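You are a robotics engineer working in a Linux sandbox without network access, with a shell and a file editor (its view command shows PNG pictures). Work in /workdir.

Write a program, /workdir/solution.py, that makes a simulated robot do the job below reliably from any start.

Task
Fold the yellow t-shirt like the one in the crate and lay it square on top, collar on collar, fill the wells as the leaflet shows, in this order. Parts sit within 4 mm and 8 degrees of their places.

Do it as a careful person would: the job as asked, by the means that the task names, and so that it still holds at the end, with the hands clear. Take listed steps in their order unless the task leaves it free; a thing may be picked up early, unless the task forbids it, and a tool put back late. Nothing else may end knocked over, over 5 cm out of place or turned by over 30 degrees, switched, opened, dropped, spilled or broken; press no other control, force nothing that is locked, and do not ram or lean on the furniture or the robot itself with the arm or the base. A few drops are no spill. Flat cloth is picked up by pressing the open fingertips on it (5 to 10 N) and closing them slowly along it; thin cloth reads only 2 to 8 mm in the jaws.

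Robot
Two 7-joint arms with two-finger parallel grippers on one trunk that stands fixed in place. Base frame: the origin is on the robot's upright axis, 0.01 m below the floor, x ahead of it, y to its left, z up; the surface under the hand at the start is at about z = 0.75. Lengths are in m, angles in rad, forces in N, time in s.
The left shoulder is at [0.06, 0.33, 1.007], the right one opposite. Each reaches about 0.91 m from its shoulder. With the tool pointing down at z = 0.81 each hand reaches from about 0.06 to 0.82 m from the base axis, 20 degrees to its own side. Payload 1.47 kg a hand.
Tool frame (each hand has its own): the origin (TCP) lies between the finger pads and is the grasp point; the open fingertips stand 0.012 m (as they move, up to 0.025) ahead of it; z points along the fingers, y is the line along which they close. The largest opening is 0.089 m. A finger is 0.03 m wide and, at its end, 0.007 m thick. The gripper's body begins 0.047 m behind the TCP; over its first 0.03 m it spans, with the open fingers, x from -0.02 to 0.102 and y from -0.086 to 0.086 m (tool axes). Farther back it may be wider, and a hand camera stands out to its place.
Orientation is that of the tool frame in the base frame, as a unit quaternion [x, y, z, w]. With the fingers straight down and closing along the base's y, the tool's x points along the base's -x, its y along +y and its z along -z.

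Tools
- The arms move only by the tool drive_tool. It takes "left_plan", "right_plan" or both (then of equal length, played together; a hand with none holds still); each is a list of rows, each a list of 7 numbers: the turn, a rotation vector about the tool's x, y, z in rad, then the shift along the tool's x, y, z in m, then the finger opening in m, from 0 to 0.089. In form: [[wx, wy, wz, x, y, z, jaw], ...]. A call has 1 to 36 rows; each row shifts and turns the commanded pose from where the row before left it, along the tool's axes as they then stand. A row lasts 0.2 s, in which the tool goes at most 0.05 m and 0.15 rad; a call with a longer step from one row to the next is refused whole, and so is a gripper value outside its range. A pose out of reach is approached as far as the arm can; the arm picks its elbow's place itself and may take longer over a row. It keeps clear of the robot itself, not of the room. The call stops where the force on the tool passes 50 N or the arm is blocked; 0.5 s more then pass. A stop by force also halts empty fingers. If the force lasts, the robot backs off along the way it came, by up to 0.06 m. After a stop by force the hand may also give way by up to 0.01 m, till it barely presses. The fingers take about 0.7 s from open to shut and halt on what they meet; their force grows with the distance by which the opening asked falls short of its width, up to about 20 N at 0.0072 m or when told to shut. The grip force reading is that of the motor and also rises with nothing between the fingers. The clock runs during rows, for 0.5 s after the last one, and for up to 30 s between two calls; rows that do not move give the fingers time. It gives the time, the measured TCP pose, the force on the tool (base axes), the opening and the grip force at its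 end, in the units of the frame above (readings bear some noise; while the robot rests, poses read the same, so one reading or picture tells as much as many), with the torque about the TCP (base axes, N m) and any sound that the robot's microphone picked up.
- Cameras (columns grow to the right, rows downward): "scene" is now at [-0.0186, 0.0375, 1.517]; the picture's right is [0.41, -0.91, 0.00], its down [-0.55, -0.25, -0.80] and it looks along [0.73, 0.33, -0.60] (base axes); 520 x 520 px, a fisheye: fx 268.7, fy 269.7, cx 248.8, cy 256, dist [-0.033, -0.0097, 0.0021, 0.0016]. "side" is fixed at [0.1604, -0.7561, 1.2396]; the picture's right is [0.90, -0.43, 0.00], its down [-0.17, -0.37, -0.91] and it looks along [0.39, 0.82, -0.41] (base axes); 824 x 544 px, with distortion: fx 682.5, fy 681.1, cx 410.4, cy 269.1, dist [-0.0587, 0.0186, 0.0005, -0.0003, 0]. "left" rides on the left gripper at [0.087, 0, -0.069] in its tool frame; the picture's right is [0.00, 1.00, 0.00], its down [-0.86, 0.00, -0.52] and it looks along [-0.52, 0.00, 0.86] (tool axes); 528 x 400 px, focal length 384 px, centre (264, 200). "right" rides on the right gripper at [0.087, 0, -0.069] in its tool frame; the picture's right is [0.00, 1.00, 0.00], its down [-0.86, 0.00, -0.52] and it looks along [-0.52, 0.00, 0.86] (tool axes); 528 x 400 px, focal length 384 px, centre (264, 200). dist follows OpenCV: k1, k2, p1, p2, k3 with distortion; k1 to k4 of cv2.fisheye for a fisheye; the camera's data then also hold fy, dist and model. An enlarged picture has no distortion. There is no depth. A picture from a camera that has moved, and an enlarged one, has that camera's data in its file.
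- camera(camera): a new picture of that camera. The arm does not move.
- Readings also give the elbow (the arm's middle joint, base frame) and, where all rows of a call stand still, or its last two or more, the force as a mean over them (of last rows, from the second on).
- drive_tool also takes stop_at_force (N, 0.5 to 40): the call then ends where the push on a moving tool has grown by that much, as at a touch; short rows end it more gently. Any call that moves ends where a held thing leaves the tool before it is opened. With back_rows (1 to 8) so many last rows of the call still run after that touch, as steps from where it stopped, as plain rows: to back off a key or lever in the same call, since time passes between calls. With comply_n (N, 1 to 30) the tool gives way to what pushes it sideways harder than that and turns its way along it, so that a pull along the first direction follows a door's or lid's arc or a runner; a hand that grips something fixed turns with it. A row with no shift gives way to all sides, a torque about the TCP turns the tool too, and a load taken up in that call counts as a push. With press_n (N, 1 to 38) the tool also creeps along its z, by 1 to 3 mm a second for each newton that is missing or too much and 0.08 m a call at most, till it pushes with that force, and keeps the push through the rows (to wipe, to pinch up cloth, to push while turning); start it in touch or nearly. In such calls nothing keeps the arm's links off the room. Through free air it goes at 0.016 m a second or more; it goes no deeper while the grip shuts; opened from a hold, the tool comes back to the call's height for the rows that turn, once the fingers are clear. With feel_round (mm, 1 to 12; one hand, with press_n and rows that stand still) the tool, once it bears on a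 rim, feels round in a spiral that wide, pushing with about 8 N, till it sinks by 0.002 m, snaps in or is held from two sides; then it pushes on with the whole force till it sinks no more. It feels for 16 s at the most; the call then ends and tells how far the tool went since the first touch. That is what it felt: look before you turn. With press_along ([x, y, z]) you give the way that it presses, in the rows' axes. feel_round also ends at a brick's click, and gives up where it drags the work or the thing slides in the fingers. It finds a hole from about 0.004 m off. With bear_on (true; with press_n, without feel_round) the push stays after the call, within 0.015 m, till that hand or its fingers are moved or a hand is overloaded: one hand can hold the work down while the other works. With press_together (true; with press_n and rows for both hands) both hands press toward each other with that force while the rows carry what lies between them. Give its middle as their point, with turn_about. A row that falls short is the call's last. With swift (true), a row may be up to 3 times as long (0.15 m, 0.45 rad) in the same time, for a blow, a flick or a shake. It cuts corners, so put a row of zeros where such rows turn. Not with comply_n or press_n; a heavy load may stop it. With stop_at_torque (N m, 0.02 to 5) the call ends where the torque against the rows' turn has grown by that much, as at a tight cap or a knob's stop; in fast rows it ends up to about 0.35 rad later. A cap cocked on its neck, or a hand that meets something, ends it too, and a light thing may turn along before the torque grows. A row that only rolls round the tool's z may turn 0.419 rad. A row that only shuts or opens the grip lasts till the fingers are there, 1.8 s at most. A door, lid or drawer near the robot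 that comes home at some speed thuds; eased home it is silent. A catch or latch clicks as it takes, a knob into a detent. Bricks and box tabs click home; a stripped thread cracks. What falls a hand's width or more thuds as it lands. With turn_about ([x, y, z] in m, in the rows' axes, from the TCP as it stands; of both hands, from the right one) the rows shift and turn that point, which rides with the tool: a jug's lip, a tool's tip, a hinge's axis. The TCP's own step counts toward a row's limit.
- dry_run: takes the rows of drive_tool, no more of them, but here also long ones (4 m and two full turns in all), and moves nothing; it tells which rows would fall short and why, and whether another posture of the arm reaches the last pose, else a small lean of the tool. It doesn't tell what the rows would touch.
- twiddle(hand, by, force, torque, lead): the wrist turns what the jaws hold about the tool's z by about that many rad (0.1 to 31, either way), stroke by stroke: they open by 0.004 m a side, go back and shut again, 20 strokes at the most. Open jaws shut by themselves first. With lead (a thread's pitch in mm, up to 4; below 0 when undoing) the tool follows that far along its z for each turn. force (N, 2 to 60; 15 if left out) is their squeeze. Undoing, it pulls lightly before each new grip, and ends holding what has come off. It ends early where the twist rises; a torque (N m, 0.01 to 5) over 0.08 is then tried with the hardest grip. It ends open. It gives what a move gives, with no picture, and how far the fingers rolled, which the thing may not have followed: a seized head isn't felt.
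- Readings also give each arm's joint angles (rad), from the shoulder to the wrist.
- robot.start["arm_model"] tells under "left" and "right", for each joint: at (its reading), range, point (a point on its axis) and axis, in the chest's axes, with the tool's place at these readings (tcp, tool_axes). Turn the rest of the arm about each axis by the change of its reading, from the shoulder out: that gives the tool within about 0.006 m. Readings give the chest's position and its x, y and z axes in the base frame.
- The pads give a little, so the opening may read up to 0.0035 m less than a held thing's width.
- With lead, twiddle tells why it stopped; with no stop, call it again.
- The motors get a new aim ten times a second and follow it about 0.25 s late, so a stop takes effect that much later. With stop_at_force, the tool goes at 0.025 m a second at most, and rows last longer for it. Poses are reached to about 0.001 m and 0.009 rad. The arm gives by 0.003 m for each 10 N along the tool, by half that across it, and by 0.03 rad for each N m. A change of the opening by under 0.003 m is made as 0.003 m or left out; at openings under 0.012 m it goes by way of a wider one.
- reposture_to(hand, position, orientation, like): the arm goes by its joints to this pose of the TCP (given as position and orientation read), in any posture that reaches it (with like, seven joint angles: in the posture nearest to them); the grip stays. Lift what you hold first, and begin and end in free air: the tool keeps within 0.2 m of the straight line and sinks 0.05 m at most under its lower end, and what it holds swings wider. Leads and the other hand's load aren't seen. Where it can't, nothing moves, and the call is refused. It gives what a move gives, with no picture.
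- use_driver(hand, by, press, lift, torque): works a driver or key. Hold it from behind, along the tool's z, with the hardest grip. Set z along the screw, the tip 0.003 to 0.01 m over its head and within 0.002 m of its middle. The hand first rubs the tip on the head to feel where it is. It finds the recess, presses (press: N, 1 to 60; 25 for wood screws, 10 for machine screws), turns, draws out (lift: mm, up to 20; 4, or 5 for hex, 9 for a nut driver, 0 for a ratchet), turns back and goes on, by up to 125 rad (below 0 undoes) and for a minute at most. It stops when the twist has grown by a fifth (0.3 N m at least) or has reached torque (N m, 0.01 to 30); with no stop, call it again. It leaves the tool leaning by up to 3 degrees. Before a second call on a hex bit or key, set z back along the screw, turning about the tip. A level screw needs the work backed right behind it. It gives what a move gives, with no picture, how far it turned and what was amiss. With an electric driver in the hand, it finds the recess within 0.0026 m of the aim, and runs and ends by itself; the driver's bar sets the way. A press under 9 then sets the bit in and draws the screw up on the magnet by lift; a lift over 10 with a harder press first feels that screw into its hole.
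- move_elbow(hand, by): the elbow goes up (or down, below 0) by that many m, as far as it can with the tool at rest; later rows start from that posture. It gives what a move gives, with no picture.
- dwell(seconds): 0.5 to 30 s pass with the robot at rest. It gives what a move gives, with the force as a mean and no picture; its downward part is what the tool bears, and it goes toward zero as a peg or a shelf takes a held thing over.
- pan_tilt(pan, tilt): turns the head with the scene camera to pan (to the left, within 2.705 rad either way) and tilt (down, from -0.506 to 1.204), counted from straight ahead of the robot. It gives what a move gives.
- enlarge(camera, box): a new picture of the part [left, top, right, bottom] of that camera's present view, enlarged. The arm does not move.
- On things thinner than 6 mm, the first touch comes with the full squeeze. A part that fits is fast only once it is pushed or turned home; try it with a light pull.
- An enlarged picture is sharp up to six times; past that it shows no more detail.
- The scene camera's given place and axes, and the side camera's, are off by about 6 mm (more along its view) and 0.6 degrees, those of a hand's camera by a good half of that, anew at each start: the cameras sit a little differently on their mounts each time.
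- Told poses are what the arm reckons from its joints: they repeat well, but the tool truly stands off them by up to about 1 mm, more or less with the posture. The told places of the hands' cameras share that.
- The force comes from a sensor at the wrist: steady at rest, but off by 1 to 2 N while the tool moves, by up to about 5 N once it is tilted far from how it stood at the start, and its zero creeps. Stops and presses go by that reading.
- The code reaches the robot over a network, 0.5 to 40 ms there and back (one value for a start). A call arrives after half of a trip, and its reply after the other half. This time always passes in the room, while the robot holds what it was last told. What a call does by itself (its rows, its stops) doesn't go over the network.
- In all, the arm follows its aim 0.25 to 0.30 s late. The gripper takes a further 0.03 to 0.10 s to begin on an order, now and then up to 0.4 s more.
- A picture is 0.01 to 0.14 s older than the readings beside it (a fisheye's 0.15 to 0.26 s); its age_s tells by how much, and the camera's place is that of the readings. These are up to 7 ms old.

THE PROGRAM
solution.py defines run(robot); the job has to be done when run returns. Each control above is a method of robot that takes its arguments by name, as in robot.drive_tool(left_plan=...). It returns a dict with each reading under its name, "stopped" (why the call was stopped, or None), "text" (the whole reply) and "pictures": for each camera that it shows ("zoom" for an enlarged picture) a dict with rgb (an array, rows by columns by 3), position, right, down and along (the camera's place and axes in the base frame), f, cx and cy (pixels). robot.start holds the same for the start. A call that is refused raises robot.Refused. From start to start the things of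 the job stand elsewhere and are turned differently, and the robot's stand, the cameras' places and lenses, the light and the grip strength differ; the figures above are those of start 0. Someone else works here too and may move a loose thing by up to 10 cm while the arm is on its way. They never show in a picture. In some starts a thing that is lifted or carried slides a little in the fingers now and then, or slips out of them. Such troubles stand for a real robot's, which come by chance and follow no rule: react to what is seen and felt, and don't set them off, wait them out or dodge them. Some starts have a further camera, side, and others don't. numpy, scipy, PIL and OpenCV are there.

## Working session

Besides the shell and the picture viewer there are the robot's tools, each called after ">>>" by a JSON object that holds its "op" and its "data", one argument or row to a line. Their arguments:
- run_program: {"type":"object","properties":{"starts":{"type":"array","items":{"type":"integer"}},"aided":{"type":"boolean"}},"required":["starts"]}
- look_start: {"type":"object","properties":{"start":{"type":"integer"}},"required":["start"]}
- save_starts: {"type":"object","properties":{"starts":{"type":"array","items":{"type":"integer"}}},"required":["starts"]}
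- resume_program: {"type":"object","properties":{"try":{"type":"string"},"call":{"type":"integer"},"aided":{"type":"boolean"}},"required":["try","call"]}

Start 0 reads:
time: 0.0
left_position: [0.4256, 0.3225, 1.036]
left_orientation: [0.0, 1.0, 0.0, 0.0]
left_wrist_force: [0.0, 0.0, 0.0]
left_ft_torque: [0.0, 0.0, 0.0]
left_grip_width: 0.0887
left_grip_force: 0.0
left_joint angles: [-1.091, -0.658, 0.846, 2.194, 0.48, 1.436, 2.71]
left_elbow: [0.0248, 0.1781, 1.26]
right_position: [0.3826, -0.0823, 1.1105]
right_orientation: [-0.001, 1.0, 0.0, 0.0]
right_wrist_force: [0.0, 0.0, 0.0]
right_ft_torque: [0.0, 0.0, 0.0]
right_grip_width: 0.0887
right_grip_force: 0.1
right_joint angles: [0.75, -0.234, -0.082, 1.874, -0.019, 1.499, -2.471]
right_elbow: [0.0512, -0.3451, 1.304]
chest position: [-0.0, -0.0, 1.0069]
chest axes: [[1.0, 0.0004, 0.0], [-0.0004, 1.0, 0.0], [0.0, 0.0, 1.0]]
head pan, tilt: [0.424, 0.649]
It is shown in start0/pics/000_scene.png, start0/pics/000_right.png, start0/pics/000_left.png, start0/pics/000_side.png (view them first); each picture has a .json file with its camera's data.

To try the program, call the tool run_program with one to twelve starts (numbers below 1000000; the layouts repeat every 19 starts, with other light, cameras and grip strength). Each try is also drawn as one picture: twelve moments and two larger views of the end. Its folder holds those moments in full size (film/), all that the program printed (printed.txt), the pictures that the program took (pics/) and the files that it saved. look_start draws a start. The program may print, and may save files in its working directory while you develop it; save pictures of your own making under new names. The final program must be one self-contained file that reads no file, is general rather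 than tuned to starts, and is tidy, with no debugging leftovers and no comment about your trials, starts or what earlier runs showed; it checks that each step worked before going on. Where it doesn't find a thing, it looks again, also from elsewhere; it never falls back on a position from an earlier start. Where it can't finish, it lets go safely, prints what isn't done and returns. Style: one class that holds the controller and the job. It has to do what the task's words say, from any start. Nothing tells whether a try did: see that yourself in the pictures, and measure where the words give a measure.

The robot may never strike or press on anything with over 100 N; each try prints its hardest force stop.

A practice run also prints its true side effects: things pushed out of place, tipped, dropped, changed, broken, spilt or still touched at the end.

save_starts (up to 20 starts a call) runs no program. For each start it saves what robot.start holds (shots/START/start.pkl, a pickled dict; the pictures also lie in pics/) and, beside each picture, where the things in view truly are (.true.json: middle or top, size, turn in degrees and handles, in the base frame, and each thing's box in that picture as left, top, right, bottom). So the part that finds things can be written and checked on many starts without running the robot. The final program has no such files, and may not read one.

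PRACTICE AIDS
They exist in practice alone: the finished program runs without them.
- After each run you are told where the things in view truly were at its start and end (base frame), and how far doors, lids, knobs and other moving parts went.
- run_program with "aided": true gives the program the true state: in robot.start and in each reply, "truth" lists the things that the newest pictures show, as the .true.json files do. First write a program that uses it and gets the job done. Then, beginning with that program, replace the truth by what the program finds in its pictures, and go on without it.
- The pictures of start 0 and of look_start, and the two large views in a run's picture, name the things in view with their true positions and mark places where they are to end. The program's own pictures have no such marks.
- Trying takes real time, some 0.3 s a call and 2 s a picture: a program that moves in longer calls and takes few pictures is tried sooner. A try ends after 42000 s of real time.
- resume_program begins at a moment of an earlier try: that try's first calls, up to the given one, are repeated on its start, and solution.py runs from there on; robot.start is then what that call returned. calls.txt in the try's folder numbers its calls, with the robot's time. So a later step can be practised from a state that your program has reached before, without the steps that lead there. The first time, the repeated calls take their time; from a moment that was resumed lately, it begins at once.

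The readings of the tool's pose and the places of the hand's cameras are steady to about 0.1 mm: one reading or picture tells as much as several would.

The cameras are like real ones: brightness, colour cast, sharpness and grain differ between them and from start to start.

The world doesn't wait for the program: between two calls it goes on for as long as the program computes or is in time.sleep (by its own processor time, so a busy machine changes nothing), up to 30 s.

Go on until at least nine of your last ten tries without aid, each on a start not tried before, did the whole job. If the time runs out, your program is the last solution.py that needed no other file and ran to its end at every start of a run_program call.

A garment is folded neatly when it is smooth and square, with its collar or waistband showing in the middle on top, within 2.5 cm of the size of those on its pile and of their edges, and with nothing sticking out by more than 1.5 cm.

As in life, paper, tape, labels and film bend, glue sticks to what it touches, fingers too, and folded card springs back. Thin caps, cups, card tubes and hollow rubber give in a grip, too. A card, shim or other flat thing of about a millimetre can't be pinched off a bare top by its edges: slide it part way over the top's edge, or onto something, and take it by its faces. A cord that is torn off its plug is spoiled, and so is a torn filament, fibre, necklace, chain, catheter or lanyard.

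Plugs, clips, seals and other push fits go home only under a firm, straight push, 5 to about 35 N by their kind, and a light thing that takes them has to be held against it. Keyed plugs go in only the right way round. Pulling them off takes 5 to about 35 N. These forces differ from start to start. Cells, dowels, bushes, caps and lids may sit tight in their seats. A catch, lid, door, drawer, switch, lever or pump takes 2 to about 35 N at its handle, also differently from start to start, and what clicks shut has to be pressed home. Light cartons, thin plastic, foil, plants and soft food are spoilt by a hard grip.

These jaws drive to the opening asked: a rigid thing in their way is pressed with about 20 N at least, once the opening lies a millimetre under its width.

```bash
cd /workdir; ls -laR . | head -50; cat start0/pics/*.json; nproc; free -g; python3 -c "import cv2,numpy,scipy;print(cv2.__version__,numpy.__version__,scipy.__version__)"; python3 --version
```

```text
.:
total 16
drwxr-xr-x  4 agent agent 4096 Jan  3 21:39 .
drwxr-xr-x 22 root  root  4096 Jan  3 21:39 ..
drwxr-xr-x  2 agent agent 4096 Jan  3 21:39 pics
drwxr-xr-x  3 agent agent 4096 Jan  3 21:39 start0

./pics:
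total 8
drwxr-xr-x 2 agent agent 4096 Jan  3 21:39 .
drwxr-xr-x 4 agent agent 4096 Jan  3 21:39 ..

./start0:
total 12
drwxr-xr-x 3 agent agent 4096 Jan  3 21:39 .
drwxr-xr-x 4 agent agent 4096 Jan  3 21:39 ..
drwxr-xr-x 2 agent agent 4096 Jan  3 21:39 pics

./start0/pics:
total 1556
drwxr-xr-x 2 agent agent   4096 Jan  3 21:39 .
drwxr-xr-x 3 agent agent   4096 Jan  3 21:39 ..
-rw-r--r-- 1 agent agent    192 Jan  1  1970 000_left.json
-rw-r--r-- 1 agent agent 230984 Jan  1  1970 000_left.png
-rw-r--r-- 1 agent agent    195 Jan  1  1970 000_right.json
-rw-r--r-- 1 agent agent 286231 Jan  1  1970 000_right.png
-rw-r--r-- 1 agent agent    272 Jan  1  1970 000_scene.json
-rw-r--r-- 1 agent agent 422172 Jan  1  1970 000_scene.png
-rw-r--r-- 1 agent agent    277 Jan  1  1970 000_side.json
-rw-r--r-- 1 agent agent 621857 Jan  1  1970 000_side.png
{"position": [0.3401, 0.3234, 1.1043], "right": [0.0007, 1.0, 0.0008], "down": [0.856, -0.001, 0.5171], "along": [0.5171, 0.0003, -0.856], "f": 384.1, "cx": 264.0, "cy": 200.0, "age_s": 0.104}{"position": [0.2954, -0.0821, 1.1799], "right": [0.0005, 1.0, 0.0011], "down": [0.8553, -0.001, 0.5182], "along": [0.5182, 0.0006, -0.8553], "f": 384.1, "cx": 264.0, "cy": 200.0, "age_s": 0.118}{"position": [-0.0186, 0.0375, 1.517], "right": [0.4112, -0.9116, 0.0], "down": [-0.5506, -0.2483, -0.797], "along": [0.7265, 0.3277, -0.604], "f": 268.7, "cx": 248.8, "cy": 256.0, "fy": 269.7, "dist": [-0.033, -0.0097, 0.0021, 0.0016], "model": "fisheye", "age_s": 0.244}{"position": [0.1604, -0.7561, 1.2396], "right": [0.9026, -0.4305, 0.0], "down": [-0.175, -0.3669, -0.9137], "along": [0.3933, 0.8247, -0.4064], "f": 682.5, "cx": 410.4, "cy": 269.1, "fy": 681.1, "dist": [-0.0587, 0.0186, 0.0005, -0.0003, 0], "model": "radial", "age_s": 0.122}2
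               total        used        free      shared  buff/cache   available
Mem:               3           0           3           0           0           3
Swap:              0           0           0
4.12.0 2.3.5 1.16.1
Python 3.13.15
```

View /workdir/start0/pics/000_scene.png

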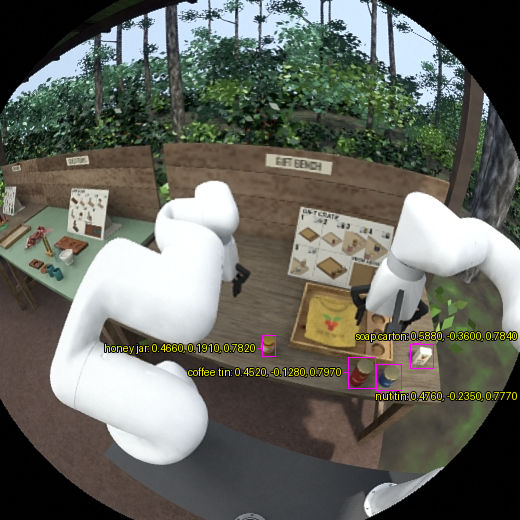

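View /workdir/start0/pics/000_side.png

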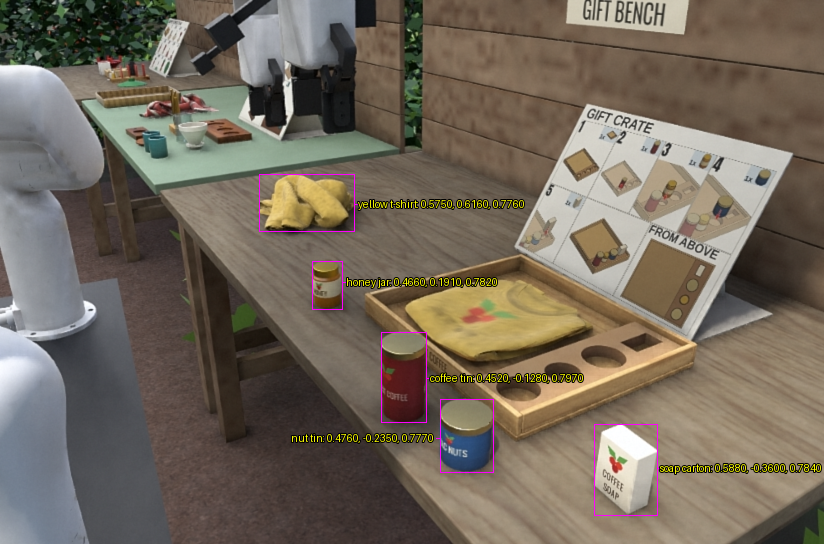

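View /workdir/start0/pics/000_left.png

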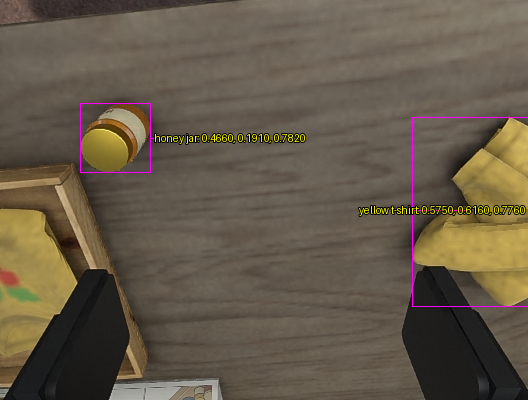

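View /workdir/start0/pics/000_right.png

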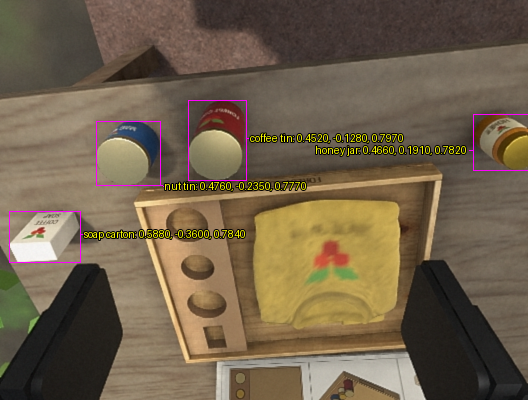

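>>> {"op": "save_starts", "data": {
  "starts": [0,1,2,3,4,5,6,7,8,9,10,11,12,13,14,15,16,17,18,19]
}}

```text
shots/0: start.pkl, pics/000_scene.true.json, pics/000_right.true.json, pics/000_left.true.json, pics/000_side.true.json
shots/1: start.pkl, pics/000_scene.true.json, pics/000_right.true.json, pics/000_left.true.json, pics/000_side.true.json
shots/2: start.pkl, pics/000_scene.true.json, pics/000_right.true.json, pics/000_left.true.json, pics/000_side.true.json
shots/3: start.pkl, pics/000_scene.true.json, pics/000_right.true.json, pics/000_left.true.json, pics/000_side.true.json
shots/4: start.pkl, pics/000_scene.true.json, pics/000_right.true.json, pics/000_left.true.json, pics/000_side.true.json
shots/5: start.pkl, pics/000_scene.true.json, pics/000_right.true.json, pics/000_left.true.json, pics/000_side.true.json
shots/6: start.pkl, pics/000_scene.true.json, pics/000_right.true.json, pics/000_left.true.json, pics/000_side.true.json
shots/7: start.pkl, pics/000_scene.true.json, pics/000_right.true.json, pics/000_left.true.json, pics/000_side.true.json
shots/8: start.pkl, pics/000_scene.true.json, pics/000_right.true.json, pics/000_left.true.json, pics/000_side.true.json
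shots/9: start.pkl, pics/000_scene.true.json, pics/000_right.true.json, pics/000_left.true.json, pics/000_side.true.json
shots/10: start.pkl, pics/000_scene.true.json, pics/000_right.true.json, pics/000_left.true.json, pics/000_side.true.json
shots/11: start.pkl, pics/000_scene.true.json, pics/000_right.true.json, pics/000_left.true.json, pics/000_side.true.json
shots/12: start.pkl, pics/000_scene.true.json, pics/000_right.true.json, pics/000_left.true.json, pics/000_side.true.json
shots/13: start.pkl, pics/000_scene.true.json, pics/000_right.true.json, pics/000_left.true.json, pics/000_side.true.json
shots/14: start.pkl, pics/000_scene.true.json, pics/000_right.true.json, pics/000_left.true.json, pics/000_side.true.json
shots/15: start.pkl, pics/000_scene.true.json, pics/000_right.true.json, pics/000_left.true.json, pics/000_side.true.json
shots/16: start.pkl, pics/000_scene.true.json, pics/000_right.true.json, pics/000_left.true.json, pics/000_side.true.json
shots/17: start.pkl, pics/000_scene.true.json, pics/000_right.true.json, pics/000_left.true.json, pics/000_side.true.json
shots/18: start.pkl, pics/000_scene.true.json, pics/000_right.true.json, pics/000_left.true.json, pics/000_side.true.json
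shots/19: start.pkl, pics/000_scene.true.json, pics/000_right.true.json, pics/000_left.true.json, pics/000_side.true.json
```

```bash
cd /workdir; ls -R shots/0 shots/1; for f in shots/0/pics/*.true.json; do echo $f; cat $f; echo; done; python3 -c "
import pickle
d=pickle.load(open('shots/0/start.pkl','rb'))
for k,v in d.items():
    if k=='pictures':
        for c,p in v.items(): print(c,{a:(b.shape if a=='rgb' else b) for a,b in p.items()})
    else: print(k,v)
"
```

```text
shots/0:
pics
start.pkl

shots/0/pics:
000_left.json
000_left.png
000_left.true.json
000_right.json
000_right.png
000_right.true.json
000_scene.json
000_scene.png
000_scene.true.json
000_side.json
000_side.png
000_side.true.json

shots/1:
pics
start.pkl

shots/1/pics:
000_left.json
000_left.png
000_left.true.json
000_right.json
000_right.png
000_right.true.json
000_scene.json
000_scene.png
000_scene.true.json
000_side.json
000_side.png
000_side.true.json
shots/0/pics/000_left.true.json
{"time_s": 0.0, "things": [{"name": "yellow t-shirt", "centre": [0.575, 0.616, 0.776], "corners": [[0.681, 0.673, 0.752], [0.532, 0.76, 0.757], [0.459, 0.559, 0.755], [0.608, 0.486, 0.779]], "top_z": 0.83, "own_corners": [[0.525, 0.583, 0.755], [0.542, 0.634, 0.751], [0.591, 0.585, 0.751], [0.545, 0.759, 0.757]], "lies_open": 0.21, "neck": [0.606, 0.661, 0.751], "box": [412, 117, 528, 306]}, {"name": "coffee tin", "centre": [0.452, -0.128, 0.797], "size": [0.052, 0.052, 0.095], "yaw": -78.0, "tilt": 0, "foot_top_z": [0.749, 0.844]}, {"name": "honey jar", "centre": [0.466, 0.191, 0.782], "size": [0.044, 0.044, 0.065], "yaw": 127.0, "tilt": 0, "foot_top_z": [0.749, 0.814], "box": [80, 103, 150, 172]}, {"name": "nut tin", "centre": [0.476, -0.235, 0.777], "size": [0.056, 0.056, 0.056], "yaw": -69.0, "tilt": 0, "foot_top_z":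 [0.749, 0.805]}, {"name": "soap carton", "centre": [0.588, -0.36, 0.784], "size": [0.05, 0.028, 0.07], "yaw": -87.0, "tilt": 0, "foot_top_z": [0.749, 0.819]}]}
shots/0/pics/000_right.true.json
{"time_s": 0.0, "things": [{"name": "yellow t-shirt", "centre": [0.575, 0.616, 0.776], "corners": [[0.681, 0.673, 0.752], [0.532, 0.76, 0.757], [0.459, 0.559, 0.755], [0.608, 0.486, 0.779]], "top_z": 0.83, "own_corners": [[0.525, 0.583, 0.755], [0.542, 0.634, 0.751], [0.591, 0.585, 0.751], [0.545, 0.759, 0.757]], "lies_open": 0.21, "neck": [0.606, 0.661, 0.751]}, {"name": "coffee tin", "centre": [0.452, -0.128, 0.797], "size": [0.052, 0.052, 0.095], "yaw": -78.0, "tilt": 0, "foot_top_z": [0.749, 0.844], "box": [188, 100, 246, 180]}, {"name": "honey jar", "centre": [0.466, 0.191, 0.782], "size": [0.044, 0.044, 0.065], "yaw": 127.0, "tilt": 0, "foot_top_z": [0.749, 0.814], "box": [473, 114, 528, 170]}, {"name": "nut tin", "centre": [0.476, -0.235, 0.777], "size": [0.056, 0.056, 0.056], "yaw": -69.0, "tilt": 0, "foot_top_z": [0.749, 0.805], "box": [96, 121, 160, 185]}, {"name": "soap carton", "centre": [0.588, -0.36, 0.784], "size": [0.05, 0.028, 0.07], "yaw": -87.0, "tilt": 0, "foot_top_z": [0.749, 0.819], "box": [9, 211, 80, 262]}]}
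shots/0/pics/000_scene.true.json
{"time_s": 0.0, "things": [{"name": "yellow t-shirt", "centre": [0.575, 0.616, 0.776], "corners": [[0.681, 0.673, 0.752], [0.532, 0.76, 0.757], [0.459, 0.559, 0.755], [0.608, 0.486, 0.779]], "top_z": 0.83, "own_corners": [[0.525, 0.583, 0.755], [0.542, 0.634, 0.751], [0.591, 0.585, 0.751], [0.545, 0.759, 0.757]], "lies_open": 0.21, "neck": [0.606, 0.661, 0.751]}, {"name": "coffee tin", "centre": [0.452, -0.128, 0.797], "size": [0.052, 0.052, 0.095], "yaw": -78.0, "tilt": 0, "foot_top_z": [0.749, 0.844], "box": [348, 357, 375, 388]}, {"name": "honey jar", "centre": [0.466, 0.191, 0.782], "size": [0.044, 0.044, 0.065], "yaw": 127.0, "tilt": 0, "foot_top_z": [0.749, 0.814], "box": [262, 335, 275, 356]}, {"name": "nut tin", "centre": [0.476, -0.235, 0.777], "size": [0.056, 0.056, 0.056], "yaw": -69.0, "tilt": 0, "foot_top_z": [0.749, 0.805], "box": [376, 364, 401, 390]}, {"name": "soap carton", "centre": [0.588, -0.36, 0.784], "size": [0.05, 0.028, 0.07], "yaw": -87.0, "tilt": 0, "foot_top_z": [0.749, 0.819], "box": [410, 344, 433, 368]}]}
shots/0/pics/000_side.true.json
{"time_s": 0.0, "things": [{"name": "yellow t-shirt", "centre": [0.575, 0.616, 0.776], "corners": [[0.681, 0.673, 0.752], [0.532, 0.76, 0.757], [0.459, 0.559, 0.755], [0.608, 0.486, 0.779]], "top_z": 0.83, "own_corners": [[0.525, 0.583, 0.755], [0.542, 0.634, 0.751], [0.591, 0.585, 0.751], [0.545, 0.759, 0.757]], "lies_open": 0.21, "neck": [0.606, 0.661, 0.751], "box": [259, 174, 354, 231]}, {"name": "coffee tin", "centre": [0.452, -0.128, 0.797], "size": [0.052, 0.052, 0.095], "yaw": -78.0, "tilt": 0, "foot_top_z": [0.749, 0.844], "box": [381, 332, 426, 422]}, {"name": "honey jar", "centre": [0.466, 0.191, 0.782], "size": [0.044, 0.044, 0.065], "yaw": 127.0, "tilt": 0, "foot_top_z":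 [0.749, 0.814], "box": [312, 261, 342, 309]}, {"name": "nut tin", "centre": [0.476, -0.235, 0.777], "size": [0.056, 0.056, 0.056], "yaw": -69.0, "tilt": 0, "foot_top_z": [0.749, 0.805], "box": [440, 399, 493, 472]}, {"name": "soap carton", "centre": [0.588, -0.36, 0.784], "size": [0.05, 0.028, 0.07], "yaw": -87.0, "tilt": 0, "foot_top_z": [0.749, 0.819], "box": [594, 424, 657, 515]}]}
stopped None
text time: 0.0
left_position: [0.4256, 0.3225, 1.036]
left_orientation: [0.0, 1.0, 0.0, 0.0]
left_wrist_force: [0.0, 0.0, 0.0]
left_ft_torque: [0.0, 0.0, 0.0]
left_grip_width: 0.0887
left_grip_force: 0.0
left_joint angles: [-1.091, -0.658, 0.846, 2.194, 0.48, 1.436, 2.71]
left_elbow: [0.0248, 0.1781, 1.26]
right_position: [0.3826, -0.0823, 1.1105]
right_orientation: [-0.001, 1.0, 0.0, 0.0]
right_wrist_force: [0.0, 0.0, 0.0]
right_ft_torque: [0.0, 0.0, 0.0]
right_grip_width: 0.0887
right_grip_force: 0.1
right_joint angles: [0.75, -0.234, -0.082, 1.874, -0.019, 1.499, -2.471]
right_elbow: [0.0512, -0.3451, 1.304]
chest position: [-0.0, -0.0, 1.0069]
chest axes: [[1.0, 0.0004, 0.0], [-0.0004, 1.0, 0.0], [0.0, 0.0, 1.0]]
head pan, tilt: [0.424, 0.649]
time 0.0
left_position [0.4256, 0.3225, 1.036]
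left_orientation [0.0, 1.0, 0.0, 0.0]
left_wrist_force [0.0, 0.0, 0.0]
left_ft_torque [0.0, 0.0, 0.0]
left_grip_width 0.0887
left_grip_force 0.0
left_joint angles [-1.091, -0.658, 0.846, 2.194, 0.48, 1.436, 2.71]
left_elbow [0.0248, 0.1781, 1.26]
right_position [0.3826, -0.0823, 1.1105]
right_orientation [-0.001, 1.0, 0.0, 0.0]
right_wrist_force [0.0, 0.0, 0.0]
right_ft_torque [0.0, 0.0, 0.0]
right_grip_width 0.0887
right_grip_force 0.1
right_joint angles [0.75, -0.234, -0.082, 1.874, -0.019, 1.499, -2.471]
right_elbow [0.0512, -0.3451, 1.304]
chest position [-0.0, -0.0, 1.0069]
chest axes [[1.0, 0.0004, 0.0], [-0.0004, 1.0, 0.0], [0.0, 0.0, 1.0]]
head pan, tilt [0.424, 0.649]
scene {'position': array([-0.0186,  0.0375,  1.517 ]), 'right': array([ 0.4112, -0.9116,  0.    ]), 'down': array([-0.5506, -0.2483, -0.797 ]), 'along': array([ 0.7265,  0.3277, -0.604 ]), 'f': 268.7, 'cx': 248.8, 'cy': 256.0, 'fy': 269.7, 'dist': array([-0.033 , -0.0097,  0.0021,  0.0016]), 'model': 'fisheye', 'age_s': 0.244, 'rgb': (520, 520, 3)}
right {'position': array([ 0.2954, -0.0821,  1.1799]), 'right': array([5.0e-04, 1.0e+00, 1.1e-03]), 'down': array([ 0.8553, -0.001 ,  0.5182]), 'along': array([ 5.182e-01,  6.000e-04, -8.553e-01]), 'f': 384.1, 'cx': 264.0, 'cy': 200.0, 'age_s': 0.118, 'rgb': (400, 528, 3)}
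left {'position': array([0.3401, 0.3234, 1.1043]), 'right': array([7.e-04, 1.e+00, 8.e-04]), 'down': array([ 0.856 , -0.001 ,  0.5171]), 'along': array([ 5.171e-01,  3.000e-04, -8.560e-01]), 'f': 384.1, 'cx': 264.0, 'cy': 200.0, 'age_s': 0.104, 'rgb': (400, 528, 3)}
side {'position': array([ 0.1604, -0.7561,  1.2396]), 'right': array([ 0.9026, -0.4305,  0.    ]), 'down': array([-0.175 , -0.3669, -0.9137]), 'along': array([ 0.3933,  0.8247, -0.4064]), 'f': 682.5, 'cx': 410.4, 'cy': 269.1, 'fy': 681.1, 'dist': array([-0.0587,  0.0186,  0.0005, -0.0003,  0.    ]), 'model': 'radial', 'age_s': 0.122, 'rgb': (544, 824, 3)}
arm_model {'left': {'at': [-1.09153, -0.65712, 0.84648, 2.19405, 0.47944, 1.4371, 2.71102], 'range': [[-3.05433, 3.05433], [-2.02458, 2.05949], [-3.05433, 3.05433], [-0.05236, 3.15905], [-3.05433, 3.05433], [-1.65806, 3.10669], [-3.05433, 3.05433]], 'point': [[0.06, 0.33, 0.0], [0.06, 0.33, 0.0], [-0.0225, 0.1712, 0.232], [0.0251, 0.1775, 0.2532], [0.3567, 0.2906, 0.2757], [0.3567, 0.2906, 0.2757], [0.4258, 0.3224, 0.1787]], 'axis': [[0.0, 0.0, -1.0], [-0.8874, 0.4611, 0.0], [0.2816, 0.542, -0.7917], [-0.3146, 0.8317, 0.4575], [-0.9004, -0.414, 0.1334], [-0.4177, 0.9086, 0.0004], [0.0003, -0.0003, 1.0]], 'slides': [False, False, False, False, False, False, False], 'tcp': [0.4257, 0.3224, 0.0289], 'tool_axes': [[-1.0, -0.0003, 0.0003], [-0.0003, 1.0, 0.0003], [-0.0003, 0.0003, -1.0]]}, 'right': {'at': [0.75084, -0.23457, -0.08255, 1.87536, -0.01902, 1.49889, -2.47069], 'range': [[-3.05433, 3.05433], [-2.02458, 2.05949], [-3.05433, 3.05433], [-0.05236, 3.15905], [-3.05433, 3.05433], [-1.65806, 3.10669], [-3.05433, 3.05433]], 'point': [[0.06, -0.33, 0.0], [0.06, -0.33, 0.0], [0.0102, -0.3765, 0.285], [0.0504, -0.3449, 0.2971], [0.323, -0.13, 0.3502], [0.323, -0.13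, 0.3502], [0.3826, -0.0826, 0.2533]], 'axis': [[0.0, 0.0, 1.0], [-0.6822, 0.7312, 0.0], [-0.1699, -0.1585, 0.9726], [-0.6212, 0.7834, 0.0192], [0.7807, 0.6208, -0.0707], [-0.6224, 0.7827, 0.0002], [0.0008, 0.0008, -1.0]], 'slides': [False, False, False, False, False, False, False], 'tcp': [0.3827, -0.0825, 0.1035], 'tool_axes': [[-1.0, -0.0008, -0.0008], [-0.0008, 1.0, 0.0008], [0.0008, 0.0008, -1.0]]}}
```

```bash
cd /workdir; mkdir -p dev tmp; cat > dev/mont.py <<'E'
import sys,cv2,numpy as np
def mont(ims,cols,out,scale=1.0,labels=None):
    ims=[cv2.imread(i) if isinstance(i,str) else i for i in ims]
    ims=[cv2.resize(i,None,fx=scale,fy=scale,interpolation=cv2.INTER_AREA if scale<1 else cv2.INTER_CUBIC) for i in ims]
    h=max(i.shape[0] for i in ims);w=max(i.shape[1] for i in ims)
    rows=(len(ims)+cols-1)//cols
    M=np.zeros((rows*h,cols*w,3),np.uint8)
    for k,i in enumerate(ims):
        if i.ndim==2: i=cv2.cvtColor(i,cv2.COLOR_GRAY2BGR)
        M[k//cols*h:k//cols*h+i.shape[0],k%cols*w:k%cols*w+i.shape[1]]=i
        if labels: cv2.putText(M,str(labels[k]),(k%cols*w+4,k//cols*h+18),0,0.6,(255,0,255),2)
    cv2.imwrite(out,M)
if __name__=='__main__':
    import os
    out=sys.argv[1];cols=int(sys.argv[2]);sc=float(sys.argv[3])
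    mont(sys.argv[4:],cols,out,sc,[os.path.basename(a)[:-4] for a in sys.argv[4:]])
E
python3 -c "
import sys;sys.path.insert(0,'dev')
from mont import mont
mont([f'shots/{i}/pics/000_side.png' for i in range(1,10)],3,'tmp/a.png',0.8,list(range(1,10)))
mont([f'shots/{i}/pics/000_side.png' for i in range(10,19)],3,'tmp/b.png',0.8,list(range(10,19)))
"
```

```text
(no output)
```

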